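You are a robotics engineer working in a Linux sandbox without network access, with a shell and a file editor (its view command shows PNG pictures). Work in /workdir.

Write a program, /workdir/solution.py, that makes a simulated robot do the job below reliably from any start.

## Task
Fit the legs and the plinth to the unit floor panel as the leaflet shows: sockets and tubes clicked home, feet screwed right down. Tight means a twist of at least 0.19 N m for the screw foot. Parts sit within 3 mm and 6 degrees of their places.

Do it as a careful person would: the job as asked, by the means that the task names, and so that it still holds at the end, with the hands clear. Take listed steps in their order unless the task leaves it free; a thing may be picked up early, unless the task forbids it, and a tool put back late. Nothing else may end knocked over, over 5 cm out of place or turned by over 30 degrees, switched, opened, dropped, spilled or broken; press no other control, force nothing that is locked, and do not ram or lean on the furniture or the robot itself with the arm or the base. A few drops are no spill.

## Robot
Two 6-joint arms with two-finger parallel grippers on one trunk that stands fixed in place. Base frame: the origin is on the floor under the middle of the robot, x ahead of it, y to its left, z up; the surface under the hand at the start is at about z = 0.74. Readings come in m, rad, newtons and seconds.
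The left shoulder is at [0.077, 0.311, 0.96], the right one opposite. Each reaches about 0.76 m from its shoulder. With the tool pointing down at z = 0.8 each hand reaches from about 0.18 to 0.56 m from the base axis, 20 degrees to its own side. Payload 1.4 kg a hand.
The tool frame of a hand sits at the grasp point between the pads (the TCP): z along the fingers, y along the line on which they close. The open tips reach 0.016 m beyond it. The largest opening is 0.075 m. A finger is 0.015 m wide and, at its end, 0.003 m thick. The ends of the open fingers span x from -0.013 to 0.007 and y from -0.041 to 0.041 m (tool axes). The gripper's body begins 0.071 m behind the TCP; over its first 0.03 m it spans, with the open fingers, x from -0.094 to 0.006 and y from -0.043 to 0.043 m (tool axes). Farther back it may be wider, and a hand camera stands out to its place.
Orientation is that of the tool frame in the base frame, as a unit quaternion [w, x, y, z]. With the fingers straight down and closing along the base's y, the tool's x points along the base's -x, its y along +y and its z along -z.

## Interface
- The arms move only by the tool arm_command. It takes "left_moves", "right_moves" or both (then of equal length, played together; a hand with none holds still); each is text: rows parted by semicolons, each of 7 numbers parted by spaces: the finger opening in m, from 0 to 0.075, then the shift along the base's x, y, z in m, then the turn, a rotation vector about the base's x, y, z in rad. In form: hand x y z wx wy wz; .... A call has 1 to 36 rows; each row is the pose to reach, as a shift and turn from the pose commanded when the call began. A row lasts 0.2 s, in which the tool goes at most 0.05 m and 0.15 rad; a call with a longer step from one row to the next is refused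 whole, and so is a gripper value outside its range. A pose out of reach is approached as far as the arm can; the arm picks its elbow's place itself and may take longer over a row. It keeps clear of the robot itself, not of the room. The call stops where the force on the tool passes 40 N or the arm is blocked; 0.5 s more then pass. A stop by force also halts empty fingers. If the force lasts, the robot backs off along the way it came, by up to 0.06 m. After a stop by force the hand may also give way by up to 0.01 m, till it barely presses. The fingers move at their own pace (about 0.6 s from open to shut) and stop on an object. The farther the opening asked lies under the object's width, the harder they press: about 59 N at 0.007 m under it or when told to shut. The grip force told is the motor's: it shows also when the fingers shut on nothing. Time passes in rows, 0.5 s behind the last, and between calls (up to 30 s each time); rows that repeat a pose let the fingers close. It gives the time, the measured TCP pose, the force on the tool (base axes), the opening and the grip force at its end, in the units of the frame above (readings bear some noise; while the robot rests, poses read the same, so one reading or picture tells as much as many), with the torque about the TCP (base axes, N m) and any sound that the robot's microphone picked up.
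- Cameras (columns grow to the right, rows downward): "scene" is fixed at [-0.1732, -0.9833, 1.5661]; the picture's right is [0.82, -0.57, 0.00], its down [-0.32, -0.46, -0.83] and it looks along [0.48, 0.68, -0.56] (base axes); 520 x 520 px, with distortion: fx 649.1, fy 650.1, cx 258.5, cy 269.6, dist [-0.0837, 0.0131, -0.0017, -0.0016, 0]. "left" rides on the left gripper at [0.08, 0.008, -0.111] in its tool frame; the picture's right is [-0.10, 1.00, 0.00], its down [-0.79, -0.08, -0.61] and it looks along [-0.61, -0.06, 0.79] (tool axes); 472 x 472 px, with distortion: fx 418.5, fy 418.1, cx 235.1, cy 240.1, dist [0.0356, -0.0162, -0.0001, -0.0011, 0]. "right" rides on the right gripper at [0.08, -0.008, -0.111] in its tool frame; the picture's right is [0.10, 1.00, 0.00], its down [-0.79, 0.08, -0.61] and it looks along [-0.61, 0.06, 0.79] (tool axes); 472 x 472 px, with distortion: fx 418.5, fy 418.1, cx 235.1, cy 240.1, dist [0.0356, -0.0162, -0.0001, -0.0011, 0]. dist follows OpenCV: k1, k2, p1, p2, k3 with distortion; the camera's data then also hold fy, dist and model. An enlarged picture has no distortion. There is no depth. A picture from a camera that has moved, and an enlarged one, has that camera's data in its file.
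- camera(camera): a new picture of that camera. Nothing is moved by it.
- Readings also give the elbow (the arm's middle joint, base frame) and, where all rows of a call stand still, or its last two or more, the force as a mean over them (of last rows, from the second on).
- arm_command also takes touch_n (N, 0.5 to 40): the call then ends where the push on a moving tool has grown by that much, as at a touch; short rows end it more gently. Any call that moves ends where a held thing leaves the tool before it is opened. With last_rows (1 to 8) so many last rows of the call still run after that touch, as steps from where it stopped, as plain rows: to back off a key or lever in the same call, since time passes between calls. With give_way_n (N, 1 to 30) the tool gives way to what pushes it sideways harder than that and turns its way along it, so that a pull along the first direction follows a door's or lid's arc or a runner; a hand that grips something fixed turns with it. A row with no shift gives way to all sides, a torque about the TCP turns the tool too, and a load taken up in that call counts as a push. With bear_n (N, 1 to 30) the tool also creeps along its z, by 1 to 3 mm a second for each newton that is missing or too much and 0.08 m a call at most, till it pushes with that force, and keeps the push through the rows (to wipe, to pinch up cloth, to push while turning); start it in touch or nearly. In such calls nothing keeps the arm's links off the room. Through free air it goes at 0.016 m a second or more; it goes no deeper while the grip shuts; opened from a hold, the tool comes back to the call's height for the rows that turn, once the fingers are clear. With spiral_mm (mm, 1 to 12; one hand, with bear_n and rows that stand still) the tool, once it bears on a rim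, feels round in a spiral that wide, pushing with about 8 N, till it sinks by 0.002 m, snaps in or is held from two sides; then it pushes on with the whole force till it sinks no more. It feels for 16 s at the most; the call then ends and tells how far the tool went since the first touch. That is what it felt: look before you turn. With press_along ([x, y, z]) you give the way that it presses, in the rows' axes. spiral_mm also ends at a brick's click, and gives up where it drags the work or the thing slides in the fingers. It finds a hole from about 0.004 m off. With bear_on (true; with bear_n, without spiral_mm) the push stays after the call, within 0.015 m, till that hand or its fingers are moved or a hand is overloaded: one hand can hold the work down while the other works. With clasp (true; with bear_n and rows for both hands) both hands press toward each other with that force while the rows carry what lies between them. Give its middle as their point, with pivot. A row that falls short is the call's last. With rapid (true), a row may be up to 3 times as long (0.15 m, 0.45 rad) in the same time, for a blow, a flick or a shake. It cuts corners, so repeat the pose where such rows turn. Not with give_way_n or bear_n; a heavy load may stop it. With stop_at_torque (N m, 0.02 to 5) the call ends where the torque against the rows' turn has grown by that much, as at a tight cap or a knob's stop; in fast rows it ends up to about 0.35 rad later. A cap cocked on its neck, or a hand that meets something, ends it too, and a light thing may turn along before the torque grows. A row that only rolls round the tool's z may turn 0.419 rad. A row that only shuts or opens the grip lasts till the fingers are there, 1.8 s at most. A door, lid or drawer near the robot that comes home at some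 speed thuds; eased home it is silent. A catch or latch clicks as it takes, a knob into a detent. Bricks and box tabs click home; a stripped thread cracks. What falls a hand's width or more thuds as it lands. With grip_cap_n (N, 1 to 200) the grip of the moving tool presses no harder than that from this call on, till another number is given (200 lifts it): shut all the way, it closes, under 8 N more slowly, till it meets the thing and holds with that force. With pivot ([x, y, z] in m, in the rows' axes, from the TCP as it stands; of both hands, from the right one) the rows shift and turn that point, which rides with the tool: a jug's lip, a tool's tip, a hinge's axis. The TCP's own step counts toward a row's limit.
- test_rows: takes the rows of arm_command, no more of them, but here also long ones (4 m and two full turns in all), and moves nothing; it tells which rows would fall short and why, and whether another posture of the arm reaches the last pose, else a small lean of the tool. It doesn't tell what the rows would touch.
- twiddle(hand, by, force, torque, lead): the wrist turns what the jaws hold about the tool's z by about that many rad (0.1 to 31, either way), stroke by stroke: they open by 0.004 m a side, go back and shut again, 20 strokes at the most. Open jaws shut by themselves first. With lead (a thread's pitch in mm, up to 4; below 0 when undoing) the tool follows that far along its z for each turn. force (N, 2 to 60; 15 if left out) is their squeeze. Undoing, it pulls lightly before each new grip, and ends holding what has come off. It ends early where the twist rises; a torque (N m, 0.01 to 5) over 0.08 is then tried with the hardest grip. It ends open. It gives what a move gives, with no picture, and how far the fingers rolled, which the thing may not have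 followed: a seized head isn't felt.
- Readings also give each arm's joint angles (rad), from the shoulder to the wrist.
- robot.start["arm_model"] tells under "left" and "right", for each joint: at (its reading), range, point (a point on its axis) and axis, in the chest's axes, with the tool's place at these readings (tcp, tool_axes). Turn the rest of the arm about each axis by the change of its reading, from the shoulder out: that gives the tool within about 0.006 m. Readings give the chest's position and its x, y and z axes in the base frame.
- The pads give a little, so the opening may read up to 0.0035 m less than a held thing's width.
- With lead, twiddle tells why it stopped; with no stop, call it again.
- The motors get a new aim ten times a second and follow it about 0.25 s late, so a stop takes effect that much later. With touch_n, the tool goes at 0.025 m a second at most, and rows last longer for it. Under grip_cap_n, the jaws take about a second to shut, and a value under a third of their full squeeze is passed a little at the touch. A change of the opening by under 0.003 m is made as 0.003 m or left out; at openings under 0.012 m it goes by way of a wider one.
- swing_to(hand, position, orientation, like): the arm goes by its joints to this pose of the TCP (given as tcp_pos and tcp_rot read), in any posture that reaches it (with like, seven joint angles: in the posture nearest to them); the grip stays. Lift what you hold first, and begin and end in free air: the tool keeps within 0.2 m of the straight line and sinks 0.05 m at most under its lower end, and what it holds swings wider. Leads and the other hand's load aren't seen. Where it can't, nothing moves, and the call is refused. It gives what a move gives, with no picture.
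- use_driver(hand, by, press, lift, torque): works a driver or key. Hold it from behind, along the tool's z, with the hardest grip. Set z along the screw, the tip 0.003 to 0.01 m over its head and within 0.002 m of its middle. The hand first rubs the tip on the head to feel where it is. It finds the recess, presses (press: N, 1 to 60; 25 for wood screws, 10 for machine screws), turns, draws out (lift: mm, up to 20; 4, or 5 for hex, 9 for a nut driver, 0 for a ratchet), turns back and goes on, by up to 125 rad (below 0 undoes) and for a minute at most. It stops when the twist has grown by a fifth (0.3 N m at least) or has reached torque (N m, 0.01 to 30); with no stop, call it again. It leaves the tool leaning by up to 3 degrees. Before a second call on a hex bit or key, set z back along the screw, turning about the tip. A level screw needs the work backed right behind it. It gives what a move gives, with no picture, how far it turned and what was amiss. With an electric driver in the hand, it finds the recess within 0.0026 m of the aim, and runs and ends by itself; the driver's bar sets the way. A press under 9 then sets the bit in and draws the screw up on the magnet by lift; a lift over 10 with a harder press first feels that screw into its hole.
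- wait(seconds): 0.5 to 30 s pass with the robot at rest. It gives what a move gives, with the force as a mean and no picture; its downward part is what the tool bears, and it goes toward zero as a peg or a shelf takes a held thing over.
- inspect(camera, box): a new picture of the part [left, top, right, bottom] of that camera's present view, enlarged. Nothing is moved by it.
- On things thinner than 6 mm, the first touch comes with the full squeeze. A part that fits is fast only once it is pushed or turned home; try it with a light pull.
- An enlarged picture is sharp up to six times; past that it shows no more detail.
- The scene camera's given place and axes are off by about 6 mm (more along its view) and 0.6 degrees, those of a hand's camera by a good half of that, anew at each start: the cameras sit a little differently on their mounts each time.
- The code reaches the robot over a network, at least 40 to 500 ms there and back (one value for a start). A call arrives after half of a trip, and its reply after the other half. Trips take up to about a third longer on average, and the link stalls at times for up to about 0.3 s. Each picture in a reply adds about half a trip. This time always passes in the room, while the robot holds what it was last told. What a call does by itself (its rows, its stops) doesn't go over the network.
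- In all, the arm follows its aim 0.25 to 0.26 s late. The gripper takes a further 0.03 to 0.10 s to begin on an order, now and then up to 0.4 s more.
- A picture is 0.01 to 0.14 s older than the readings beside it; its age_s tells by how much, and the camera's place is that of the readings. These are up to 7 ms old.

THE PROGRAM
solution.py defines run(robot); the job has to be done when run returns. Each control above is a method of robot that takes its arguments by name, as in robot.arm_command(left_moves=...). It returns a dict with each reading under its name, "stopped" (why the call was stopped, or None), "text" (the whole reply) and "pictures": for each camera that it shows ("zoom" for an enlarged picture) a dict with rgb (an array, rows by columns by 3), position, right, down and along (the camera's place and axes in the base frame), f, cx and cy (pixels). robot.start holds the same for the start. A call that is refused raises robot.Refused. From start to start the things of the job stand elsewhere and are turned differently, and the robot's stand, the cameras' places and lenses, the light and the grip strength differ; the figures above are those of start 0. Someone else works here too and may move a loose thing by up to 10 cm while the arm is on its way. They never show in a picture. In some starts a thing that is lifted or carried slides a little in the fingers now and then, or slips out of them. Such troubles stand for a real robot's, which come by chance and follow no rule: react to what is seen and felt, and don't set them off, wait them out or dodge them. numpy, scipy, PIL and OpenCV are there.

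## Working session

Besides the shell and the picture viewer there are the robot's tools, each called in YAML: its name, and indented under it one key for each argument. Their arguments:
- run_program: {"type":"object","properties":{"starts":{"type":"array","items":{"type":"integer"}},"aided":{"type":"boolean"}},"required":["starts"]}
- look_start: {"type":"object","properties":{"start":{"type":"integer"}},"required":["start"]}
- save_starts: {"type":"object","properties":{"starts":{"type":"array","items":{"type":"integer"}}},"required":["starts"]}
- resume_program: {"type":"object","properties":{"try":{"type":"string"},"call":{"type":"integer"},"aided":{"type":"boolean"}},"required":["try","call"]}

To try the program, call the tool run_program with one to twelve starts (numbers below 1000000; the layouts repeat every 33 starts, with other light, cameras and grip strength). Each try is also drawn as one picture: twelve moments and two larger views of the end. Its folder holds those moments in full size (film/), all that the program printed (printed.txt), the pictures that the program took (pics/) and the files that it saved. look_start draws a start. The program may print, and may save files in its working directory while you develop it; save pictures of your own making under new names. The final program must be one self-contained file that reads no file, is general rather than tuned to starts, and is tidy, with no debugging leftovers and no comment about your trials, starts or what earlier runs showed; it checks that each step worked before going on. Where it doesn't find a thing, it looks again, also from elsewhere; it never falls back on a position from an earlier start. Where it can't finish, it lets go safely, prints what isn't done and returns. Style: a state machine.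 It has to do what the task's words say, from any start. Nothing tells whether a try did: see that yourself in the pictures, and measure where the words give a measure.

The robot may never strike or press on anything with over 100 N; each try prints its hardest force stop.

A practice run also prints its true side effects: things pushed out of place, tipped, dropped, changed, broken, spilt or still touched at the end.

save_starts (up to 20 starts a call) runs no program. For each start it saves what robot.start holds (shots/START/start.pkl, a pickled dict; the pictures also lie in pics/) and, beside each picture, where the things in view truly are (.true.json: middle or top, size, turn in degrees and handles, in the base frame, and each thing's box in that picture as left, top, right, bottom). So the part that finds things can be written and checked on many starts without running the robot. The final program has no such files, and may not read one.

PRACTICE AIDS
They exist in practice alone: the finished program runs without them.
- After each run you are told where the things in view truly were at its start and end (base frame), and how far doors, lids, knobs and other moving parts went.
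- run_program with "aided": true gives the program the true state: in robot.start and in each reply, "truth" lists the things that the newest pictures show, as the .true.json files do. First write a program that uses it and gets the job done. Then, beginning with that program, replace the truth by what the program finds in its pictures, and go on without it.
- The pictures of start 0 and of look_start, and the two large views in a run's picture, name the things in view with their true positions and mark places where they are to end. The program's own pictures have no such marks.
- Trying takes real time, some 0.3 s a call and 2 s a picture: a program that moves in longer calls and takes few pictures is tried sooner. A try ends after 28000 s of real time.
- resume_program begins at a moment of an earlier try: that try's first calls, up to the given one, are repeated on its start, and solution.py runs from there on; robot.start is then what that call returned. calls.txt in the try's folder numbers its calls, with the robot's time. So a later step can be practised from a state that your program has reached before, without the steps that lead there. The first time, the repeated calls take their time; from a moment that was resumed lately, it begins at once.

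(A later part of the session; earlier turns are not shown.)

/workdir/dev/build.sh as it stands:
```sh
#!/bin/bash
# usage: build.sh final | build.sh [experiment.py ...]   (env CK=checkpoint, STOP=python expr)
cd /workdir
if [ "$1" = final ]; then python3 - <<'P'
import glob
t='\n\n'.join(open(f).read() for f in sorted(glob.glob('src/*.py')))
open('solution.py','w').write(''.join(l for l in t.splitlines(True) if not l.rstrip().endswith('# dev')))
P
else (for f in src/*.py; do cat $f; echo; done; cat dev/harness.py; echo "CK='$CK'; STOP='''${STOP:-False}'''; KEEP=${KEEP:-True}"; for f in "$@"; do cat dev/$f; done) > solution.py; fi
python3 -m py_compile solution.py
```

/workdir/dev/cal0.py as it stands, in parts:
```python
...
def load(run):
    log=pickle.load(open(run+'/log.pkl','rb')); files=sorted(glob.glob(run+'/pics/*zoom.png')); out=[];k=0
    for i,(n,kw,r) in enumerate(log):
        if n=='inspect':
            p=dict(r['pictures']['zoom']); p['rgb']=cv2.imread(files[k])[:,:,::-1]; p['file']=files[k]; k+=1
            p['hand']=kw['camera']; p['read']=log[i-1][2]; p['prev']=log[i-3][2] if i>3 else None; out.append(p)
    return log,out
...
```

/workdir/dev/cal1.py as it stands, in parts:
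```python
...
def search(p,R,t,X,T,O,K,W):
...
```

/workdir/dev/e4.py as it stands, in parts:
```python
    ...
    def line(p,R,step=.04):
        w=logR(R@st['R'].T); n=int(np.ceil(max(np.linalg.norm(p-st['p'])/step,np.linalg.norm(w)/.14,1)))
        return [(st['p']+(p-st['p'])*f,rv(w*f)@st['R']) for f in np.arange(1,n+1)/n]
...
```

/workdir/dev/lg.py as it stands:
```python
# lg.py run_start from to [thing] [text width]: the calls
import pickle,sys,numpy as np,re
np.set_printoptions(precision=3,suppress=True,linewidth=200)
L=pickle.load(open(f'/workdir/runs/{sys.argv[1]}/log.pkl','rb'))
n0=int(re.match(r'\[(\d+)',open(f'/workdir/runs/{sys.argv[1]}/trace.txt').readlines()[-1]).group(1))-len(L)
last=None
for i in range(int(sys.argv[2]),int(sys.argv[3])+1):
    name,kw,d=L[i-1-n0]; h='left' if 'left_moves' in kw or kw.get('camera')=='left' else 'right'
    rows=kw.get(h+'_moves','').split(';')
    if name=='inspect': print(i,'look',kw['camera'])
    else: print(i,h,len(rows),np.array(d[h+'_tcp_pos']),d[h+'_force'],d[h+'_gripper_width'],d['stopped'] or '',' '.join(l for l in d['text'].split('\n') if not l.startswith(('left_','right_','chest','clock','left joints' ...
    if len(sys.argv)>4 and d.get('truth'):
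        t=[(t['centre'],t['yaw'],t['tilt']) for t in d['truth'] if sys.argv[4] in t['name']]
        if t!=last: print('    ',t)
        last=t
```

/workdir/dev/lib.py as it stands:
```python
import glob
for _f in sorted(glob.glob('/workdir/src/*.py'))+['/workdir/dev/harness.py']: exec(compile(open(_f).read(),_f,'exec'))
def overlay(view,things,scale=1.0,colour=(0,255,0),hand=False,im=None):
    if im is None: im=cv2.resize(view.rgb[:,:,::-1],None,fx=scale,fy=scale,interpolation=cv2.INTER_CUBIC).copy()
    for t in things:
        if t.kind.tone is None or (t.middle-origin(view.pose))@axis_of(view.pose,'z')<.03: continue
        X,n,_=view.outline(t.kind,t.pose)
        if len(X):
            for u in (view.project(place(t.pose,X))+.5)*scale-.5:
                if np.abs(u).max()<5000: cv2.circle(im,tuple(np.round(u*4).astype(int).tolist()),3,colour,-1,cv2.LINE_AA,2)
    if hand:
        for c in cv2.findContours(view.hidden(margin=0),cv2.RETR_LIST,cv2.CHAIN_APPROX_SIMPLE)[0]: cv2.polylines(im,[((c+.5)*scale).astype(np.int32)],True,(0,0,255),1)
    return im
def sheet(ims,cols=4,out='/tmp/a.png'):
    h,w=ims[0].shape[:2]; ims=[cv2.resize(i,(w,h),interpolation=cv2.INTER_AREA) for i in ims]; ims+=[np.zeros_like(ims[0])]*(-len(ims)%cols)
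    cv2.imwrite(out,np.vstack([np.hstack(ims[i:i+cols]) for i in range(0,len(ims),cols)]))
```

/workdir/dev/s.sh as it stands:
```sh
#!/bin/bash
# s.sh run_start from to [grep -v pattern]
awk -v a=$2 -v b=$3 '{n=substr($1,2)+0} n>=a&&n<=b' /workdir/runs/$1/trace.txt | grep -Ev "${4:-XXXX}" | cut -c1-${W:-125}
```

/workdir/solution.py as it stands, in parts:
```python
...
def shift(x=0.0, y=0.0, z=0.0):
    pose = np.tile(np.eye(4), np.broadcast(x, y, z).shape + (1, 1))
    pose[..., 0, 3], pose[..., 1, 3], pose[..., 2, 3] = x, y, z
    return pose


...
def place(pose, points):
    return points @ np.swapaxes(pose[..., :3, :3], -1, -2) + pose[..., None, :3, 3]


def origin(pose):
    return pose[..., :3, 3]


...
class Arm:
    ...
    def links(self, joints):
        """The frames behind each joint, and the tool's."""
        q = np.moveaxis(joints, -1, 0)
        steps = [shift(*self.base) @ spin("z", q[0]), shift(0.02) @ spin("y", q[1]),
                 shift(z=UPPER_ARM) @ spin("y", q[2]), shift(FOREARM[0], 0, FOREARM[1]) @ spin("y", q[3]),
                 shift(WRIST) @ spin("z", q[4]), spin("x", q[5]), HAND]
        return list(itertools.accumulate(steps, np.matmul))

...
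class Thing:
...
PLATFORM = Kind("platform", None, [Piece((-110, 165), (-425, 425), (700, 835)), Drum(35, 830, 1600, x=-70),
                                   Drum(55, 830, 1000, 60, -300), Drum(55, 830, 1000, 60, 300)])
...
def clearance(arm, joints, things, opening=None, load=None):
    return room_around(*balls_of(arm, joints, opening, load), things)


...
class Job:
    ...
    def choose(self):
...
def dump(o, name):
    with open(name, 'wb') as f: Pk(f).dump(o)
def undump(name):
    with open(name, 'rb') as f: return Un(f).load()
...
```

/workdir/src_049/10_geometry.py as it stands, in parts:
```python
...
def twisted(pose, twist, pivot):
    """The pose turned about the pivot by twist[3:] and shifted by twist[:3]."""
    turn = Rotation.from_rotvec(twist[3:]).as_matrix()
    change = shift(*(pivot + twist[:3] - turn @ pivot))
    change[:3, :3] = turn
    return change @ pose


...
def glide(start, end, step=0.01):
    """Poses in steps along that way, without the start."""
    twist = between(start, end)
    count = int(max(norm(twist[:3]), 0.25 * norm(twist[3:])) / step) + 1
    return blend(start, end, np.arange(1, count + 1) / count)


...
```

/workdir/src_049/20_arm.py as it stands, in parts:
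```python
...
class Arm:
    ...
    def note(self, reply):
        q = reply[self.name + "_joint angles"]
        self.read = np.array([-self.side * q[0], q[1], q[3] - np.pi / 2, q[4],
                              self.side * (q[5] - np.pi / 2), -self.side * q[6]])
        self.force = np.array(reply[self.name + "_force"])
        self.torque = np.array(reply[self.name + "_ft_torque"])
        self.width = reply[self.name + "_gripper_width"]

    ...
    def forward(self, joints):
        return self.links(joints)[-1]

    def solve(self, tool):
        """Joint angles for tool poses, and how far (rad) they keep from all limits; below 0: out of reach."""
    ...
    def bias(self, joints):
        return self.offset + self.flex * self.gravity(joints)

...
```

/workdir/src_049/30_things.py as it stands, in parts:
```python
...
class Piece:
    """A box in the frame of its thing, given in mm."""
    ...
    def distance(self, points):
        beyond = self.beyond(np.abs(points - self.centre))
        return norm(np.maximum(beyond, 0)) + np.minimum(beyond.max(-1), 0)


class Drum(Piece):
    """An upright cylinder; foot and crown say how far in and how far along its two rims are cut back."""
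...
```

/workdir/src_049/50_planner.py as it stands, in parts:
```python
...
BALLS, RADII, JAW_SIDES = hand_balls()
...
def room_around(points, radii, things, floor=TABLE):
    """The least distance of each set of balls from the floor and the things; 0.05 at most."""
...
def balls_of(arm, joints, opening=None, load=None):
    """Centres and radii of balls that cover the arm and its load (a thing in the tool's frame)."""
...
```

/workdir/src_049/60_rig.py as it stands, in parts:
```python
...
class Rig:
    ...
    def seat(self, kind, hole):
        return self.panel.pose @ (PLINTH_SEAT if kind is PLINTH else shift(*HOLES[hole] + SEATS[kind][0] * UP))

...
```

```bash
cd /workdir; cp /tmp/sol_049.py solution.py; cat > /tmp/k1.py <<'E'
exec(open('/workdir/dev/lib.py').read())
import re,collections
job=undump(sorted(glob.glob('runs/049_start57/ck_*choose.pkl'))[0])[0]; arms={a.name:a for a in job.rig.arms}
D=pickle.load(open('runs/050_start57/keepout.pkl','rb'))
why=collections.Counter(); bad=[]; good=[]
for n,path,t in D:
    m=re.search(r'\(row (\d+): ([^;]*);',t)
    why[m.group(2) if m else t[:30]]+=1
    if m and 'body' in m.group(2):
        k=int(m.group(1)); bad.append((n,path[k])); good+=[(n,q) for q in path[max(k-6,1):k]]
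    elif not m: good+=[(n,q) for q in path[-12::3]]+[(n,path[-1])]
print(why)
pickle.dump((bad,good),open('/tmp/kb.pkl','wb'))
S=700
im=np.full((int(.7*S),int(1.5*S),3),255,np.uint8); im2=im.copy()
def px(p): return (int((0.75-p[1])*S),int((0.5-p[0])*S))
for n,q in bad:
    a=arms[n]; L=a.links(q); T=L[-1]; I=im if n=='right' else im2
    pts=[origin(L[2]),origin(L[3]),origin(L[4]),origin(T)]
    for u,v in zip(pts[:-1],pts[1:]): cv2.line(I,px(u),px(v),(200,200,200),1)
for n,q in bad:
    a=arms[n]; L=a.links(q); T=L[-1]; I=im if n=='right' else im2
    cv2.circle(I,px(origin(T)),2,(0,0,255),-1); cv2.circle(I,px(place(T,np.array([(0.092,0,-0.126)]))[0]),2,(255,0,0),-1)
    cv2.circle(I,px(origin(L[3])),2,(0,160,0),-1)
for I in (im,im2):
    for x in (0,.1,.2,.3): cv2.line(I,px((x,-.75)),px((x,.75)),(0,0,0),1)
    for y in np.arange(-.6,.61,.3): cv2.line(I,px((-.2,y)),px((.5,y)),(0,0,0),1)
cv2.imwrite('/tmp/a.png',np.vstack([im,im2]))
c=np.array([clearance(arms[n],q,[Thing(PLATFORM,shift())],0.05) for n,q in bad])
print(np.percentile(c,[10,25,50,75,90,100]))
E
python3 /tmp/k1.py
```

```text
Counter({'every row is in reach': 616, "the arm would meet the robot's body": 401, 'the arm would meet the other arm': 271, 'joint 6 at its end (1 is at the shoulder)': 12})
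[-0.0076  0.0011  0.0096  0.0165  0.0213  0.0452]
```

View /tmp/a.png

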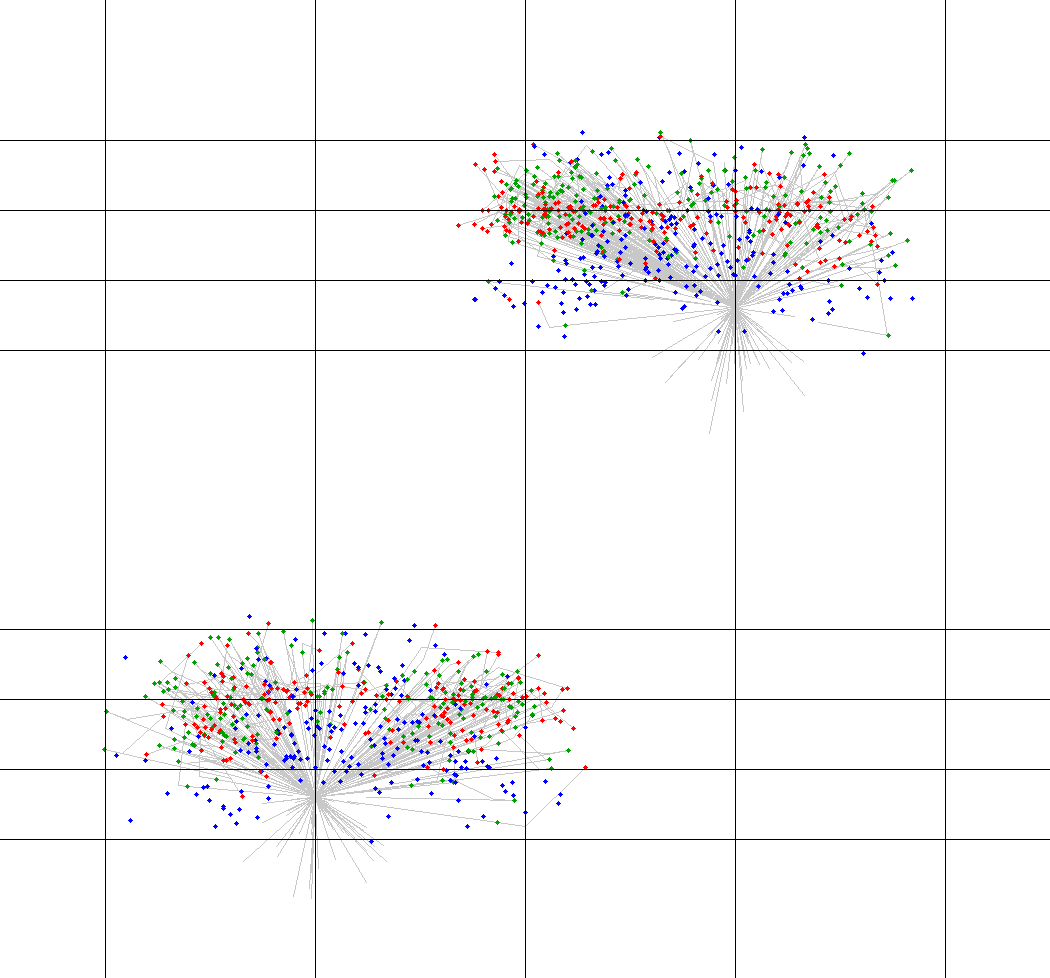

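```bash
cd /workdir; cat > /tmp/k2.py <<'E'
exec(open('/workdir/dev/lib.py').read())
job=undump(sorted(glob.glob('runs/049_start57/ck_*choose.pkl'))[0])[0]; arms={a.name:a for a in job.rig.arms}
bad,good=pickle.load(open('/tmp/kb.pkl','rb'))
for op in (0.05,0.075):
  B=[balls_of(arms[n],q,op) for n,q in bad]; R=B[0][1]; B=np.array([b[0] for b in B]); G=np.array([balls_of(arms[n],q,op)[0] for n,q in good])
  nf=(JAW_SIDES!=0).sum()
  names=['finger']*nf+['body']*12+['motor']*2+['cam']*2+['bracket']*2+['arm']*5
  def d(P): return np.array([p.distance(P)-R for p in PLATFORM.pieces]).transpose(1,0,2)
  db,dg=d(B),d(G)
  for pi,pn in enumerate(['box','post','baseR','baseL']):
    for nm in ['finger','body','motor','cam','bracket','arm']:
        sel=np.array(names)==nm
        def pick(D):
            m=D.reshape(len(D),-1).min(1); own=D[:,pi][:,sel].min(1); return own[own==m]
        b,g=pick(db),pick(dg)
        if len(b): print(op,pn,nm,len(b),'bad',(np.percentile(b,[10,50,90,100])*1e3).round(0),'good',len(g),(np.percentile(g,[0,2,10])*1e3).round(0))
m=db.reshape(len(db),-1).min(1)
for i in np.argsort(-m)[:25]:
    n,q=bad[i]; T=arms[n].forward(q); pi,bi=np.unravel_index(db[i].argmin(),db[i].shape)
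    print(n,round(m[i]*1e3),pi,names[bi],B[i,bi].round(3),'tcp',origin(T).round(3),'cam',place(T,np.array([(0.092,0,-0.126)]))[0].round(3),q.round(2))
E
python3 /tmp/k2.py
```

```text
0.05 box finger 272 bad [-0. 12. 22. 60.] good 2716 [-5.  8. 19.]
0.05 box body 12 bad [-8.  2. 15. 16.] good 138 [-5.  3. 16.]
0.05 box motor 1 bad [-1. -1. -1. -1.] good 10 [4. 5. 9.]
0.05 box cam 29 bad [-19.  11.  20.  21.] good 750 [-23.  -9.  19.]
0.05 post arm 2 bad [11. 12. 13. 14.] good 17 [23. 23. 25.]
0.05 baseR finger 4 bad [-1.  7.  9.  9.] good 82 [ 4. 13. 20.]
0.05 baseR body 3 bad [15. 17. 19. 19.] good 15 [22. 24. 30.]
0.05 baseR cam 33 bad [-20.  -5.  17.  27.] good 530 [-30. -15.   2.]
0.05 baseL finger 8 bad [ 4. 11. 16. 18.] good 116 [ 9. 13. 21.]
0.05 baseL body 1 bad [22. 22. 22. 22.] good 19 [17. 21. 32.]
0.05 baseL cam 36 bad [-16.  -4.  21.  27.] good 653 [-22.  -8.   4.]
0.075 box finger 278 bad [-5.  6. 21. 48.] good 3004 [-6.  4. 14.]
0.075 box body 9 bad [-9.  1. 16. 16.] good 37 [-5. -3.  4.]
0.075 box motor 1 bad [-1. -1. -1. -1.] good 10 [4. 5. 9.]
0.075 box cam 27 bad [-20.  11.  18.  20.] good 691 [-23. -11.  18.]
0.075 post arm 2 bad [11. 12. 13. 14.] good 14 [23. 23. 25.]
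0.075 baseR finger 7 bad [-2.  4. 14. 19.] good 114 [ 2.  8. 18.]
0.075 baseR body 1 bad [19. 19. 19. 19.] good 1 [25. 25. 25.]
0.075 baseR cam 32 bad [-20.  -5.  19.  27.] good 509 [-30. -16.   2.]
0.075 baseL finger 9 bad [ 0.  8. 13. 13.] good 149 [ 1.  8. 17.]
0.075 baseL cam 35 bad [-17.  -6.  17.  27.] good 598 [-22.  -9.   3.]
left 48 0 finger [0.169 0.475 0.812] tcp [0.176 0.517 0.81 ] cam [0.26  0.57  0.931] [ 1.35  0.4   0.59  0.94 -0.14 -1.83]
left 27 3 cam [0.086 0.294 1.049] tcp [0.15  0.228 0.923] cam [0.081 0.288 1.049] [-0.67 -0.43  0.81  1.19 -0.01  0.03]
right 27 2 cam [ 0.029 -0.308  1.049] tcp [ 0.124 -0.422  0.999] cam [ 0.026 -0.314  1.053] [-0.2  -0.87  0.82  1.28 -0.71  0.06]
right 24 0 finger [ 0.091 -0.437  0.858] tcp [ 0.128 -0.429  0.876] cam [ 0.088 -0.396  1.023] [-1.2   0.12  0.68  1.1   0.13 -0.1 ]
right 24 0 finger [ 0.102 -0.003  0.861] tcp [0.072 0.023 0.876] cam [ 0.02  -0.056  1.   ] [1.46 0.38 0.22 0.95 0.01 0.51]
right 24 0 finger [ 0.135 -0.364  0.861] tcp [ 0.171 -0.34   0.86 ] cam [ 0.198 -0.262  0.993] [-0.43  0.12  0.79  1.11 -0.13  0.8 ]
right 24 0 finger [ 0.152 -0.377  0.86 ] tcp [ 0.191 -0.379  0.876] cam [ 0.19  -0.265  0.982] [-0.62 -0.43  0.99  0.89 -0.14  0.95]
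left 23 0 finger [0.144 0.43  0.86 ] tcp [0.185 0.435 0.867] cam [0.219 0.365 1.002] [ 0.96  0.1   0.67  1.02  0.03 -0.77]
right 23 0 finger [ 0.125 -0.033  0.86 ] tcp [ 0.161 -0.054  0.866] cam [ 0.118 -0.173  0.956] [ 1.03 -0.03  0.76  0.53  0.22  0.05]
right 23 0 finger [ 0.162 -0.055  0.86 ] tcp [ 0.191 -0.031  0.877] cam [ 0.247 -0.121  0.992] [ 1.21  0.17  0.48  0.81  0.06 -0.98]
left 23 3 cam [0.143 0.349 1.018] tcp [0.115 0.42  0.882] cam [0.15  0.352 1.017] [ 1.32 -0.18  0.85  1.05  0.   -0.58]
left 23 0 finger [0.105 0.078 0.86 ] tcp [0.131 0.102 0.883] cam [0.032 0.195 0.96 ] [-1.44 -0.27  0.89  0.69  0.39 -0.46]
right 23 0 finger [ 0.161 -0.359  0.86 ] tcp [ 0.182 -0.392  0.874] cam [ 0.099 -0.433  0.999] [-0.43 -0.29  0.93  0.93  0.   -0.89]
left 23 0 finger [0.145 0.399 0.86 ] tcp [0.113 0.427 0.861] cam [0.022 0.412 0.987] [ 1.25  0.01  0.81  1.01 -0.22  0.65]
right 23 2 cam [ 0.061 -0.273  1.045] tcp [ 0.102 -0.186  0.922] cam [ 0.069 -0.274  1.046] [ 1.43 -0.41  0.82  1.16 -0.16  0.01]
left 23 0 finger [0.145 0.067 0.859] tcp [0.148 0.101 0.885] cam [0.056 0.095 1.01 ] [-1.13  0.22  0.45  1.15  0.16 -0.81]
right 22 0 finger [ 0.149 -0.167  0.859] tcp [ 0.171 -0.135  0.874] cam [ 0.241 -0.197  0.999] [ 1.18 -0.17  0.84  0.88  0.01 -1.25]
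right 22 0 finger [ 0.167 -0.007  0.859] tcp [ 0.2   -0.03   0.874] cam [ 0.169 -0.113  1.002] [ 1.11  0.39  0.23  0.99 -0.01 -0.1 ]
right 22 0 finger [ 0.143 -0.14   0.859] tcp [ 0.123 -0.172  0.879] cam [ 0.186 -0.206  1.018] [ 1.45 -0.14  0.85  1.06 -0.07 -0.95]
right 22 0 finger [ 0.158 -0.077  0.859] tcp [ 0.179 -0.112  0.874] cam [ 0.115 -0.172  1.003] [ 0.98  0.1   0.59  0.92 -0.02  0.19]
left 22 0 finger [0.19  0.063 0.85 ] tcp [0.268 0.054 0.814] cam [0.304 0.157 0.924] [-1.    0.2   0.8   0.25  0.01  1.25]
right 22 0 finger [ 0.138 -0.424  0.859] tcp [ 0.179 -0.419  0.869] cam [ 0.2   -0.333  0.998] [-0.92 -0.09  0.81  0.95 -0.05  0.76]
left 22 3 cam [0.158 0.311 0.995] tcp [0.175 0.417 0.881] cam [0.166 0.312 0.996] [ 1.03 -0.41  0.98  0.84 -0.07 -0.65]
left 22 0 finger [0.064 0.133 0.859] tcp [0.099 0.116 0.875] cam [0.133 0.215 0.991] [-1.47 -0.2   0.85  0.81 -0.    0.49]
left 22 0 finger [0.104 0.086 0.859] tcp [0.143 0.076 0.871] cam [0.17  0.183 0.982] [-1.23  0.01  0.67  0.78 -0.12  0.54]
```

```bash
cd /workdir; cat > /tmp/k3.py <<'E'
exec(open('/workdir/dev/lib.py').read())
from scipy.optimize import minimize
job=undump(sorted(glob.glob('runs/049_start57/ck_*choose.pkl'))[0])[0]; arms={a.name:a for a in job.rig.arms}
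bad,good=pickle.load(open('/tmp/kb.pkl','rb'))
nf=(JAW_SIDES!=0).sum()
names=np.array(['finger']*nf+['body']*12+['motor']*2+['cam']*2+['bracket']*2+['arm']*5)
for op in (0.0,0.05,0.075):
  B=[balls_of(arms[n],q,op) for n,q in bad]; R=B[0][1]; B=np.array([b[0] for b in B]); G=np.array([balls_of(arms[n],q,op)[0] for n,q in good])
  def dist(P,v):
    x,y,z,m,r,top,pr=v
    pcs=[Piece((-110,x),(-y,y),(700,z)),Drum(pr,830,1600,x=-70),Drum(r,830,top,60,-300),Drum(r,830,top,60,300)]
    return np.array([p.distance(P)-R for p in pcs]).transpose(1,0,2)*1e3-m
  v0=np.array([165,425,835,20,55,1000,35.]); G=G[dist(G,v0).min((1,2))<30]
  def loss(v): return np.logaddexp(0,dist(B,v).min((1,2))/1.5).sum()+np.minimum(np.logaddexp(0,-dist(G,v).min((1,2))/1.5),3).sum()*0.5
  r=minimize(loss,v0,method='Powell',options=dict(maxfev=350,xtol=0.5)); v=r.x
  db,dg=dist(B,v),dist(G,v); b,g=db.min((1,2)),dg.min((1,2))
  print(op,v.round(0),round(r.fun),'bad',np.sort(b)[::-1][:12].round(0),(b>0).sum(),'good',np.sort(g)[:30:3].round(0),(g<0).sum())
  for i in np.argsort(-b)[:6]:
    pi,bi=np.unravel_index(db[i].argmin(),db[i].shape); print('   bad',round(b[i]),pi,names[bi],B[i,bi].round(3))
  for i in np.argsort(g)[:24:3]:
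    pi,bi=np.unravel_index(dg[i].argmin(),dg[i].shape); print('   good',round(g[i]),pi,names[bi],G[i,bi].round(3))
E
time python3 /tmp/k3.py
```

```text
0.0 [ 187.  445.  854.    6.   43. 1019.   45.] 1331 bad [55. 46. 22. 22. 22. 19. 17. 16. 16. 15. 15. 15.] 94 good [-51. -45. -44. -41. -40. -39. -37. -36. -34. -33.] 655
   bad 55 0 body [0.092 0.514 0.899]
   bad 46 3 finger [0.052 0.396 0.946]
   bad 22 3 body [0.128 0.363 1.015]
   bad 22 2 cam [ 0.082 -0.374  1.055]
   bad 22 2 cam [ 0.147 -0.319  1.036]
   bad 19 0 finger [ 0.157 -0.471  0.829]
   good -51 0 cam [ 0.164 -0.086  0.805]
   good -45 0 cam [0.17  0.142 0.808]
   good -44 0 cam [ 0.171 -0.084  0.814]
   good -41 0 cam [0.174 0.31  0.813]
   good -40 0 cam [ 0.175 -0.174  0.812]
   good -39 0 cam [ 0.177 -0.17   0.814]
   good -37 0 cam [0.178 0.138 0.819]
   good -36 0 cam [ 0.174 -0.065  0.847]
0.05 [ 172.  439.  859.    0.   48. 1023.   51.] 744 bad [45. 24. 22. 21. 17. 16. 13. 13. 13. 13. 12. 10.] 75 good [-30. -26. -23. -23. -22. -21. -20. -19. -18. -18.] 331
   bad 45 0 finger [0.168 0.486 0.807]
   bad 24 3 finger [0.064 0.375 0.948]
   bad 22 3 body [0.128 0.363 1.015]
   bad 21 2 cam [ 0.147 -0.319  1.036]
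   bad 17 0 finger [0.145 0.352 0.877]
   bad 16 2 body [ 0.101 -0.377  1.018]
   good -30 0 cam [ 0.164 -0.086  0.805]
   good -26 0 cam [ 0.168 -0.085  0.81 ]
   good -23 0 cam [0.17  0.142 0.808]
   good -23 0 cam [ 0.171 -0.22   0.83 ]
   good -22 3 cam [0.102 0.276 1.021]
   good -21 0 motor [0.183 0.455 0.861]
   good -20 0 cam [0.172 0.167 0.861]
   good -19 0 cam [0.174 0.14  0.813]
0.075 [ 158.  430.  853.    6.   43. 1013.   45.] 529 bad [37. 16. 16. 15. 14. 13. 11. 10. 10.  8.  8.  8.] 45 good [-25. -20. -19. -18. -16. -16. -15. -15. -14. -14.] 231
   bad 37 0 finger [0.169 0.475 0.812]
   bad 16 2 finger [ 0.057 -0.374  0.975]
   bad 16 0 finger [0.132 0.351 0.877]
   bad 15 3 finger [0.049 0.364 0.909]
   bad 14 3 finger [0.102 0.359 0.996]
   bad 13 3 finger [0.069 0.364 0.949]
   good -25 3 cam [0.1   0.278 1.016]
   good -20 0 cam [ 0.166 -0.053  0.853]
   good -19 2 cam [ 0.109 -0.318  0.927]
   good -18 0 cam [0.167 0.163 0.857]
   good -16 3 cam [0.114 0.289 0.91 ]
   good -16 0 cam [0.107 0.443 0.853]
   good -15 0 cam [ 0.171 -0.22   0.83 ]
   good -15 2 cam [ 0.079 -0.353  0.973]
real	1m19.153s
user	1m19.142s
sys	0m0.184s
```

```bash
cd /workdir; cat > /tmp/k4.py <<'E'
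exec(open('/workdir/dev/lib.py').read())
job=undump(sorted(glob.glob('runs/049_start57/ck_*choose.pkl'))[0])[0]; arms={a.name:a for a in job.rig.arms}
nf=(JAW_SIDES!=0).sum()
names=np.array(['finger']*nf+['body']*12+['motor']*2+['cam']*2+['bracket']*2+['arm']*5)
def d(a,q,op):
    P,R=balls_of(a,q,op); D=np.array([p.distance(P)-R for p in PLATFORM.pieces]); pi,bi=np.unravel_index(D.argmin(),D.shape); return round(D.min()*1e3),int(pi),str(names[bi]),P[bi].round(3)
ok=[]
for f in sorted(glob.glob('runs/04[369]*/log.pkl')):
    L=pickle.load(open(f,'rb')); seen=set()
    for i,(name,kw,r) in enumerate(L):
        for h in arms:
            if h+'_moves' in kw and h+'_joint angles' in r:
                a=arms[h]; a.note(r)
                if "robot's body" in r['text']:
                    key=tuple(np.round(np.array(r[h+'_tcp_pos'])/0.01))
                    if key not in seen: print(f[5:16],i+1,h,a.width,d(a,a.read,a.width),d(a,a.read,0.075))
                    seen.add(key)
                elif r[h+'_tcp_pos'][0]<0.27 and r[h+'_tcp_pos'][2]<0.9: ok.append((d(a,a.read,0.075),d(a,a.read,a.width),a.width,f[5:16],i+1))
ok.sort(key=lambda o:o[0][0]); seen=set()
for o in ok:
    if (o[3],o[4]//30) not in seen and len(seen)<16: print(o)
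    seen.add((o[3],o[4]//30))
E
time python3 /tmp/k4.py
```

```text
046_start95 367 right 0.056 (27, 1, 'arm', array([-0.01 , -0.094,  1.043])) (23, 2, 'finger', array([ 0.055, -0.214,  0.98 ]))
049_start38 392 right 0.0626 (22, 3, 'cam', array([0.149, 0.257, 0.896])) (18, 0, 'finger', array([0.191, 0.156, 0.841]))
049_start38 409 right 0.0626 (21, 0, 'finger', array([0.194, 0.16 , 0.837])) (17, 0, 'finger', array([0.19 , 0.155, 0.837]))
049_start38 457 right 0.0626 (20, 0, 'finger', array([0.193, 0.158, 0.837])) (15, 0, 'finger', array([0.189, 0.153, 0.837]))
049_start38 560 left 0.0748 (28, 3, 'cam', array([0.107, 0.334, 1.05 ])) (28, 3, 'cam', array([0.107, 0.334, 1.05 ]))
049_start38 652 right 0.0626 (35, 0, 'finger', array([0.084, 0.089, 0.872])) (33, 0, 'finger', array([0.09 , 0.087, 0.87 ]))
049_start38 653 right 0.0626 (36, 0, 'finger', array([0.085, 0.092, 0.873])) (34, 0, 'finger', array([0.091, 0.091, 0.871]))
049_start38 696 right 0.0626 (21, 3, 'cam', array([0.147, 0.255, 0.894])) (17, 0, 'finger', array([0.19 , 0.155, 0.84 ]))
049_start44 1067 left 0.075 (35, 0, 'finger', array([ 0.153, -0.056,  0.871])) (35, 0, 'finger', array([ 0.153, -0.056,  0.871]))
049_start46 353 right 0.054 (1, 0, 'cam', array([ 0.124, -0.448,  0.841])) (1, 0, 'cam', array([ 0.124, -0.448,  0.841]))
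049_start46 362 right 0.054 (-1, 0, 'cam', array([ 0.126, -0.444,  0.844])) (-1, 0, 'cam', array([ 0.126, -0.444,  0.844]))
049_start46 373 right 0.054 (0, 0, 'cam', array([ 0.13 , -0.445,  0.844])) (0, 0, 'cam', array([ 0.13 , -0.445,  0.844]))
049_start46 375 right 0.054 (0, 0, 'cam', array([ 0.127, -0.447,  0.816])) (0, 0, 'cam', array([ 0.127, -0.447,  0.816]))
049_start57 328 right 0.054 (21, 0, 'finger', array([0.188, 0.166, 0.781])) (15, 0, 'finger', array([0.182, 0.157, 0.781]))
049_start57 335 right 0.054 (22, 0, 'finger', array([0.189, 0.163, 0.769])) (16, 0, 'finger', array([0.183, 0.154, 0.768]))
049_start57 344 right 0.054 (21, 0, 'finger', array([0.188, 0.166, 0.777])) (15, 0, 'finger', array([0.182, 0.158, 0.776]))
049_start57 391 left 0.053 (45, 3, 'finger', array([0.161, 0.284, 0.926])) (47, 3, 'body', array([0.174, 0.276, 1.03 ]))
049_start57 522 right 0.054 (19, 0, 'finger', array([0.189, 0.153, 0.836])) (13, 0, 'finger', array([0.183, 0.144, 0.835]))
049_start57 523 right 0.054 (19, 0, 'finger', array([0.189, 0.154, 0.836])) (13, 0, 'finger', array([0.183, 0.145, 0.835]))
049_start57 531 right 0.054 (17, 0, 'finger', array([0.186, 0.152, 0.84 ])) (11, 0, 'finger', array([0.18 , 0.144, 0.839]))
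049_start57 541 right 0.054 (15, 0, 'finger', array([0.184, 0.153, 0.841])) (9, 0, 'finger', array([0.178, 0.145, 0.841]))
((-2, 0, 'cam', array([ 0.131, -0.445,  0.82 ])), (-2, 0, 'cam', array([ 0.131, -0.445,  0.82 ])), 0.054, '049_start46', 428)
((0, 0, 'cam', array([ 0.126, -0.447,  0.817])), (0, 0, 'cam', array([ 0.126, -0.447,  0.817])), 0.054, '049_start46', 374)
((1, 0, 'finger', array([0.173, 0.405, 0.84 ])), (11, 0, 'finger', array([0.184, 0.406, 0.839])), 0.0528, '046_start69', 269)
((5, 0, 'finger', array([0.174, 0.311, 0.843])), (15, 0, 'finger', array([0.185, 0.311, 0.843])), 0.0525, '049_start40', 276)
((6, 1, 'cam', array([-0.071,  0.063,  0.96 ])), (6, 1, 'cam', array([-0.071,  0.063,  0.96 ])), 0.0751, '046_start69', 285)
((12, 0, 'finger', array([ 0.185, -0.192,  0.833])), (23, 0, 'finger', array([ 0.196, -0.193,  0.834])), 0.0529, '049_start38', 253)
((12, 0, 'finger', array([0.179, 0.151, 0.784])), (18, 0, 'finger', array([0.184, 0.16 , 0.784])), 0.054, '049_start57', 332)
((12, 0, 'finger', array([0.181, 0.149, 0.836])), (18, 0, 'finger', array([0.187, 0.158, 0.837])), 0.054, '049_start57', 548)
((12, 0, 'finger', array([0.18 , 0.141, 0.843])), (17, 0, 'finger', array([0.186, 0.15 , 0.843])), 0.054, '049_start57', 606)
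((12, 0, 'finger', array([0.181, 0.137, 0.841])), (18, 0, 'finger', array([0.187, 0.145, 0.841])), 0.054, '049_start57', 836)
((12, 0, 'finger', array([0.18 , 0.146, 0.832])), (18, 0, 'finger', array([0.186, 0.154, 0.832])), 0.054, '049_start57', 854)
((12, 0, 'finger', array([0.18 , 0.15 , 0.837])), (18, 0, 'finger', array([0.187, 0.159, 0.837])), 0.054, '049_start57', 918)
((13, 0, 'finger', array([0.187, 0.152, 0.838])), (18, 0, 'finger', array([0.191, 0.156, 0.838])), 0.0626, '049_start38', 516)
((13, 3, 'cam', array([0.139, 0.257, 0.96 ])), (13, 3, 'cam', array([0.139, 0.257, 0.96 ])), 0.0626, '049_start38', 631)
((13, 0, 'finger', array([ 0.186, -0.097,  0.819])), (18, 0, 'cam', array([0.205, 0.017, 0.779])), 0.054, '049_start57', 481)
((13, 0, 'finger', array([0.182, 0.141, 0.841])), (19, 0, 'finger', array([0.188, 0.149, 0.841])), 0.054, '049_start57', 530)
real	0m3.633s
user	0m3.649s
sys	0m0.083s
```

```bash
cd /workdir; cat dev/pl.sh; cat dev/layouts.py | head -50; tail -qn1 runs/049*/trace.txt; ls shots | wc -l; cat dev/ed.py
```

```text
#!/bin/bash
CK='035_start8/ck_0813_choose.pkl 035_start19/ck_1039_choose.pkl 035_start15/ck_0825_choose.pkl 035_start31/ck_1065_choose.pkl 035_start3/ck_0999_choose.pkl 035_start12/ck_0888_choose.pkl 035_start26/ck_0767_choose.pkl' STOP="${STOP:-sum(job.setbacks.values()) > 1}" /workdir/dev/build.sh "$@"
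import json
def layout(s):
    seen = {}
    for f in sorted(glob.glob(f'/workdir/shots/{s}/pics/*.true.json'), key=lambda f: 'scene' not in f):
        d = json.load(open(f)); d = d if isinstance(d, list) else d.get('things', d)
        for t in d: seen.setdefault((t['name'], tuple(np.round(t['centre'], 2))), t)
    truth = list(seen.values()); tp = true_things(truth, 'panel')[0]
    panel = shift(*tp['centre'][:2], 0.758) @ spin('z', tp['yaw'] * DEG)
    return panel, things_from_truth(truth, panel), truth
def fake_rig(s):
    class R: start = pickle.load(open(f'/workdir/shots/{s}/start.pkl', 'rb'))
    rig = Rig(R); panel, things, truth = layout(s)
    rig.things = [Thing(PLATFORM, shift()), Thing(ROOM, shift(*origin(panel)[:2], TABLE)), Thing(PANEL, panel)] + things
    return rig
[1138 2197s] cpu 154.5667
[1029 2022s] cpu 127.6298
[1553 3143s] cpu 200.3238
[834 1492s] cpu 92.2697
[1761 3665s] cpu 265.3201
[1443 2952s] cpu 195.2176
[1246 2361s] cpu 148.1623
[1112 2392s] cpu 176.3560
[1099 2616s] cpu 169.9688
[947 1930s] cpu 94.5793
[834 1679s] cpu 93.7018
[1066 2014s] cpu 158.2175
33
def sub(f,a,b):
    f='/workdir/src/'+f if '/' not in f else f
    s=open(f).read(); assert s.count(a)==1,(f,s.count(a),a); open(f,'w').write(s.replace(a,b))
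def cut(f,a,b,new):
    f='/workdir/src/'+f if '/' not in f else f
    s=open(f).read(); i=s.index(a); j=s.index(b,i) if b else len(s); open(f,'w').write(s[:i]+new+s[j:])
```

```bash
cd /workdir; W=170 dev/s.sh 049_start44 835 880 'leg[01 ]|stroke|check'; grep -n "TRUE plinth clip" runs/049_start44/trace.txt | head
```

```text
[842 1892s]   find_panel 2 [0.  0.7 0.  0.  0.  6.5] [np.float64(0.88), np.float64(0.83)]
[843 1892s]   TRUE screw foot [-0.7 -0.2  0.2] yaw 133 tilt 0 panel [0.407, -0.163] -91.0000
[846 1897s]   clip 0 101.7000 20.0000 -1.0000 23.0000
[850 1910s]   clip 0 100.6000 63.0000 5.0000 16.0000
[851 1910s]   TRUE plinth clip [-0.  -0.8  0. ] yaw 101 tilt 0 panel [0.407, -0.163] -91.0000
[854 1916s]   clip 1 47.1000 38.0000 8.0000 21.0000
[858 1929s]   clip 1 46.4000 60.5000 10.5000 20.5000
[859 1929s]   TRUE plinth clip [-0.3  0.4  0. ] yaw 46 tilt 0 panel [0.407, -0.163] -91.0000
[862 1939s]   relocate plinth [-1.  4. -4. 14. -3. 70.] 196 0.8400
[862 1939s]   TURN CLIP 0 right -101 tilt 60 17.4149
[867 1957s]   reach [  0.2   1.4   0.9   0.9 -10.3   3.1]
[868 1959s]   shut 0.0414 [-1.5  3.1  1.1  7.6 -7.8 16.4] [-2.9 -1.9  3.5]
[876 1981s]   clip 0 13.7000 52.0000 -3.0000 23.0000
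[877 1981s]   TRUE plinth clip [-10.  -10.3   0. ] yaw 73 tilt 0 panel [0.348, -0.065] -151.0000
178:[365 724s]   TRUE plinth clip [0.9 0.2 0. ] yaw 0 tilt 0 panel [0.407, -0.161] -91.0000
199:[405 813s]   TRUE plinth clip [ 1.  -0.1  0. ] yaw 0 tilt 0 panel [0.407, -0.161] -91.0000
394:[851 1910s]   TRUE plinth clip [-0.  -0.8  0. ] yaw 101 tilt 0 panel [0.407, -0.163] -91.0000
399:[859 1929s]   TRUE plinth clip [-0.3  0.4  0. ] yaw 46 tilt 0 panel [0.407, -0.163] -91.0000
406:[877 1981s]   TRUE plinth clip [-10.  -10.3   0. ] yaw 73 tilt 0 panel [0.348, -0.065] -151.0000
```

```bash
cd /workdir; python3 dev/lg.py 049_start44 862 876 panel 200 | cut -c1-220; python3 - <<'E'
import pickle,numpy as np,glob
# when do the clips turn?
for f in sorted(glob.glob('/workdir/runs/04[69]*/log.pkl')):
    L=pickle.load(open(f,'rb')); P=None; last={}; out=[]
    for i,(n,kw,d) in enumerate(L):
        for t in d.get('truth') or []:
            if 'panel' in t['name']: P=t
        for t in d.get('truth') or []:
            if t['name']=='plinth clip' and P and 0.785<t['centre'][2]<0.795:
                a=np.radians(P['yaw']); v=np.array(t['centre'][:2])-P['centre'][:2]; x=v@[np.cos(a),np.sin(a)]
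                if abs(abs(x)-.105)>.01: continue
                k=int(x>0); y=(t['yaw']-P['yaw']+180)%360-180
                if abs(y-last.get(k,0))>8: out.append(f'{i+1}:c{k}={y:.0f}'); last[k]=y
    print(f[14:25],' '.join(out[:14]))
E
```

```text
862 look left
     [([0.407, -0.163, 0.749], -91.0, 0)]
863 left 14 [0.253 0.391 1.02 ] [4.3, 0.5, 2.9] 0.075  stops so far: 1, the hardest at 40 N
864 right 20 [ 0.446 -0.082  0.934] [0.4, -0.9, 2.5] 0.06  stops so far: 1, the hardest at 40 N
865 right 12 [ 0.455 -0.066  0.817] [-2.3, -3.1, 2.1] 0.06  stops so far: 1, the hardest at 40 N
866 right 3 [ 0.456 -0.066  0.817] [-2.7, -3.1, 2.1] 0.06  stops so far: 1, the hardest at 40 N
867 right 5 [ 0.458 -0.063  0.799] [-3.1, -1.9, 3.2] 0.06  stops so far: 1, the hardest at 40 N
868 right 1 [ 0.456 -0.061  0.8  ] [-2.9, -1.9, 3.5] 0.0414  stops so far: 1, the hardest at 40 N
869 right 28 [ 0.455 -0.046  0.809] [-2.2, -7.2, 5.0] 0.0402  stops so far: 1, the hardest at 40 N
     [([0.348, -0.064, 0.749], -150.0, 0)]
870 right 1 [ 0.453 -0.05   0.806] [-2.7, -6.0, 3.9] 0.06  stops so far: 1, the hardest at 40 N
871 right 10 [ 0.453 -0.051  0.906] [1.5, -0.5, -3.1] 0.06  stops so far: 1, the hardest at 40 N
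872 right 6 [ 0.436 -0.038  0.94 ] [-3.8, -8.7, -1.4] 0.06  stops so far: 1, the hardest at 40 N
873 right 18 [ 0.254 -0.396  1.023] [4.7, -0.2, 2.9] 0.06  stops so far: 1, the hardest at 40 N
874 left 18 [0.449 0.099 0.889] [-7.4, 8.6, 4.3] 0.075  stops so far: 1, the hardest at 40 N
     [([0.348, -0.065, 0.749], -151.0, 0)]
875 look left
876 look left
046_start69 805:c1=-52 921:c1=-33 942:c1=-2
046_start70 
046_start74 
046_start78 1044:c1=10 1044:c0=9 1311:c1=1
046_start81 
046_start85 
046_start89 
046_start91 
046_start92 784:c0=20 785:c0=-3
046_start93 1252:c1=9
046_start95 
046_start98 
049_start33 553:c1=42 1020:c1=20 1050:c1=3
049_start34 600:c0=-15 943:c0=5
049_start35 980:c0=-9 998:c0=-22 1418:c0=-8 1469:c0=-17 1482:c0=-6
049_start38 
049_start39 838:c1=-16 842:c1=-29 985:c0=-20 1109:c1=-40 1236:c1=-20 1259:c1=-1 1565:c0=0 1639:c1=-10
049_start40 1331:c1=-9 1403:c1=9
049_start42 
049_start43 
049_start44 456:c1=37 586:c1=46
049_start46 
049_start47 
049_start57 
```

```bash
cd /workdir; cat > dev/cl.py <<'E'
import pickle,numpy as np,sys
L=pickle.load(open(f'/workdir/runs/{sys.argv[1]}/log.pkl','rb')); P=None; last={}
for i,(n,kw,d) in enumerate(L):
    for t in d.get('truth') or []:
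        if 'panel' in t['name']: P=t
    for t in d.get('truth') or []:
        if t['name']=='plinth clip' and P and int(sys.argv[2])<=i+1<=int(sys.argv[3]):
            a=np.radians(P['yaw']); v=np.array(t['centre'][:2])-P['centre'][:2]; x=v@[np.cos(a),np.sin(a)]
            if t['centre'][2]<0.78: continue
            k=int(x>0); y=(t['yaw']-P['yaw']+180)%360-180; s=(y,t['tilt'],t['centre'][2])
            h='left' if 'left_moves' in kw else 'right'
            if s!=last.get(k): print(i+1,k,s,h[0],d.get(h+'_tcp_pos'),d.get(h+'_gripper_width'),t['centre']); last[k]=s
E
python3 dev/cl.py 049_start44 365 850 | cut -c1-120; W=120 dev/s.sh 049_start44 405 470 'stroke |check'
```

```text
365 0 (0.0, 0, 0.79) r None None [0.469, -0.058, 0.79]
375 0 (-84.0, 1, 0.813) l [0.3299, 0.3015, 0.8255] 0.0399 [0.331, 0.283, 0.813]
375 0 (0.0, 0, 0.79) l [0.3299, 0.3015, 0.8255] 0.0399 [0.469, -0.058, 0.79]
376 0 (-84.0, 0, 0.813) r None None [0.331, 0.283, 0.813]
376 0 (0.0, 0, 0.79) r None None [0.469, -0.058, 0.79]
377 1 (-31.0, 0, 0.821) l [0.3565, -0.1542, 0.8375] 0.0399 [0.373, -0.162, 0.821]
390 1 (-29.0, 1, 0.791) r [0.38, -0.1551, 0.8037] 0.0408 [0.393, -0.161, 0.791]
391 1 (-29.0, 0, 0.832) r [0.3765, -0.1544, 0.8449] 0.0408 [0.39, -0.162, 0.832]
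393 1 (-1.0, 1, 0.893) r [0.4526, -0.2706, 0.9043] 0.0408 [0.467, -0.269, 0.893]
398 1 (0.0, 0, 0.878) r [0.4512, -0.2691, 0.889] 0.0408 [0.465, -0.268, 0.878]
399 1 (-1.0, 0, 0.863) r [0.4513, -0.2686, 0.874] 0.0408 [0.466, -0.268, 0.863]
400 0 (101.0, 0, 0.79) l [0.254, 0.3912, 1.0215] 0.075 [0.454, -0.045, 0.79]
401 1 (0.0, 0, 0.79) r [0.4505, -0.2681, 0.8009] 0.0408 [0.465, -0.268, 0.79]
456 1 (37.0, 0, 0.79) r [0.4506, -0.0546, 0.8887] 0.0531 [0.463, -0.259, 0.79]
586 1 (46.0, 0, 0.79) r [0.4523, -0.2614, 0.888] 0.075 [0.462, -0.259, 0.79]
[405 813s]   TRUE plinth clip [ 1.  -0.1  0. ] yaw 0 tilt 0 panel [0.407, -0.161] -91.0000
[405 813s] MOVE foot 0 right [0.36 0.15 0.76] 59 tilt 39 final 1.7000
[407 819s]   relocate foot [ -3.  -1.   4.  -7.  15. -29.] 87 0.7900
[409 823s]   reach [-0.5 -0.8 -1.  -1.7  2.1  1.7]
[410 825s]   shut 0.0531 [-2.  -0.2 -1.5 -0.2  2.9  1.3] [ 0.3 -0.5  3.5]
[413 828s]   in hand [-1.3 -0.7 -1.  -1.7 -2.  -0.3] 83 0.9900
[413 828s]   fitting tilt 20
[416 840s]   in hand [-0.1 -0.1  0.1 -3.2  1.   0.6] 56 0.9300
[418 840s]   panel [ 0.4 -0.5 -2.2  0.2  0.1  4.3] 27 0.7100
[418 840s]   sight side seat 153 0.9600 held 96 0.9100 [-1.7 -0.9 -0.3] meas [ 2.6 -5.2  1.4] upd [ 2.1 -4.3  1.6] sd [1
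[418 840s]   sight own  seat 19 0.6600 held 46 0.9400 [ 0.  -0.1  0.1] meas [-2.8  4.2 -1.3] upd [-2.5  4.6  1.8] sd [0.
[419 842s]   hover [-2.3 -1. ] [-1.   0.9  0.9 -1.1  1.3 -0.8]
[420 844s]   peck aim [0. 0.] at [0.2 1.2] sunk 6.6000 [2.1 0.  4.5]
[422 850s]   lowered -0.7000 [3.4 0.5 7.2]
[426 856s]   TRUE screw foot [ 0.2 -0.8  0.2] yaw -25 tilt 0 panel [0.408, -0.161] -91.0000
[426 856s]   strokes right 130 tilt 15
[428 863s]   foot [ 0.2 -1.6  2.7  0.7  0.2 -0. ] 74 0.7300
[430 867s]   reach [-0.7  0.3 -0.6 -1.3  1.5 -0.2]
```

```bash
cd /workdir; cat > dev/rp.py <<'E'
# rp.py run_start from to [kind]: least clearance of the commanded paths to fitted things
exec(open('/workdir/dev/lib.py').read())
run,a,b=sys.argv[1],int(sys.argv[2]),int(sys.argv[3]); kn=sys.argv[4] if len(sys.argv)>4 else 'clip'
cks=[f for f in sorted(glob.glob(f'/workdir/runs/{run}/ck_*.pkl')) if int(f.split('ck_')[1][:4])<=a]
job=undump(cks[-1])[0]; rig=job.rig; L=pickle.load(open(f'/workdir/runs/{run}/log.pkl','rb'))
for i in range(a,b+1):
    n,kw,d=L[i-1]
    for arm in rig.arms:
        if arm.name+'_moves' in kw:
            prev=[x[2] for x in L[:i-1] if arm.name+'_joint angles' in x[2]][-1]; arm.note(prev); T0=arm.forward(arm.read)
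            rows=np.array([[float(v) for v in r.split()] for r in kw[arm.name+'_moves'].split(';')])
            T=np.array([T0]+[twisted(T0,r[1:],origin(T0)) for r in rows]); T=np.vstack([glide(u,v,0.004) for u,v in zip(T[:-1],T[1:])])
            q=arm.solve(T)[0]; q=q+arm.bias(q); out=[]
            for t in rig.things:
                if kn in t.kind.name or kn=='all':
                    c=room_around(*balls_of(arm,q,max(rows[0,0],d[arm.name+'_gripper_width'])),[t],0)
                    if c.min()<0.03: out.append(f'{t.kind.name}{t.seat[1] if t.seat else ""} {c.min()*1e3:.0f}@{c.argmin()/len(c):.2f}')
            print(i,arm.name[0],len(rows),np.round(d[arm.name+'_tcp_pos'],3),d[arm.name+'_gripper_width'],*out)
E
python3 dev/rp.py 049_start44 366 402; python3 dev/rp.py 049_start44 405 432
```

```text
366 r 17 [ 0.248 -0.393  1.023] 0.063
367 l 20 [0.325 0.302 0.82 ] 0.0636
369 l 6 [0.326 0.293 0.779] 0.0636 clip 11@0.80
370 l 3 [0.331 0.294 0.78 ] 0.0636 clip 13@0.00
371 l 5 [0.327 0.292 0.76 ] 0.0636 clip -8@0.77
372 l 3 [0.331 0.292 0.76 ] 0.0636 clip 3@0.67
373 l 1 [0.332 0.292 0.76 ] 0.0399 clip -1@0.00
374 l 3 [0.335 0.292 0.786] 0.0399 clip -4@0.09
375 l 6 [0.33  0.302 0.826] 0.0399 clip 15@0.00
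377 l 24 [ 0.356 -0.154  0.838] 0.0399
379 l 7 [ 0.372 -0.152  0.789] 0.0399
380 l 5 [ 0.374 -0.154  0.782] 0.0399
381 l 1 [ 0.373 -0.154  0.779] 0.0618
382 l 3 [ 0.375 -0.155  0.802] 0.0618
383 l 6 [ 0.363 -0.152  0.84 ] 0.0618
384 l 27 [0.252 0.39  1.023] 0.0618
385 r 14 [ 0.371 -0.157  0.837] 0.063
387 r 6 [ 0.376 -0.156  0.797] 0.063
388 r 5 [ 0.378 -0.155  0.778] 0.063
389 r 1 [ 0.378 -0.155  0.778] 0.0408
390 r 3 [ 0.38  -0.155  0.804] 0.0408
391 r 6 [ 0.376 -0.154  0.845] 0.0408
393 r 12 [ 0.453 -0.271  0.904] 0.0408
394 l 24 [ 0.373 -0.144  0.973] 0.075
398 r 5 [ 0.451 -0.269  0.889] 0.0408
399 r 6 [ 0.451 -0.269  0.874] 0.0408
400 l 23 [0.254 0.391 1.022] 0.075
401 r 12 [ 0.45  -0.268  0.801] 0.0408
402 r 1 [ 0.452 -0.269  0.799] 0.0627
406 r 21 [0.327 0.152 0.831] 0.0747
408 r 6 [0.345 0.151 0.796] 0.0747
409 r 5 [0.342 0.149 0.774] 0.0747
410 r 1 [0.342 0.15  0.774] 0.0531
411 r 4 [0.342 0.149 0.8  ] 0.0531
412 r 6 [0.328 0.148 0.838] 0.0531
414 r 24 [ 0.459 -0.059  0.925] 0.0531
415 l 20 [0.388 0.063 0.957] 0.075
419 r 4 [ 0.455 -0.057  0.911] 0.0531
420 r 6 [ 0.457 -0.056  0.9  ] 0.0531
421 l 18 [0.254 0.392 1.022] 0.075
422 r 3 [ 0.456 -0.054  0.9  ] 0.0531
423 r 1 [ 0.456 -0.054  0.901] 0.075
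424 r 3 [ 0.459 -0.053  0.922] 0.075
425 r 6 [ 0.458 -0.064  0.963] 0.075
427 r 31 [ 0.461 -0.066  0.955] 0.075
429 r 6 [ 0.459 -0.06   0.915] 0.075
430 r 5 [ 0.459 -0.061  0.895] 0.075
431 r 1 [ 0.46  -0.062  0.895] 0.0531
432 r 21 [ 0.451 -0.055  0.893] 0.0531
```

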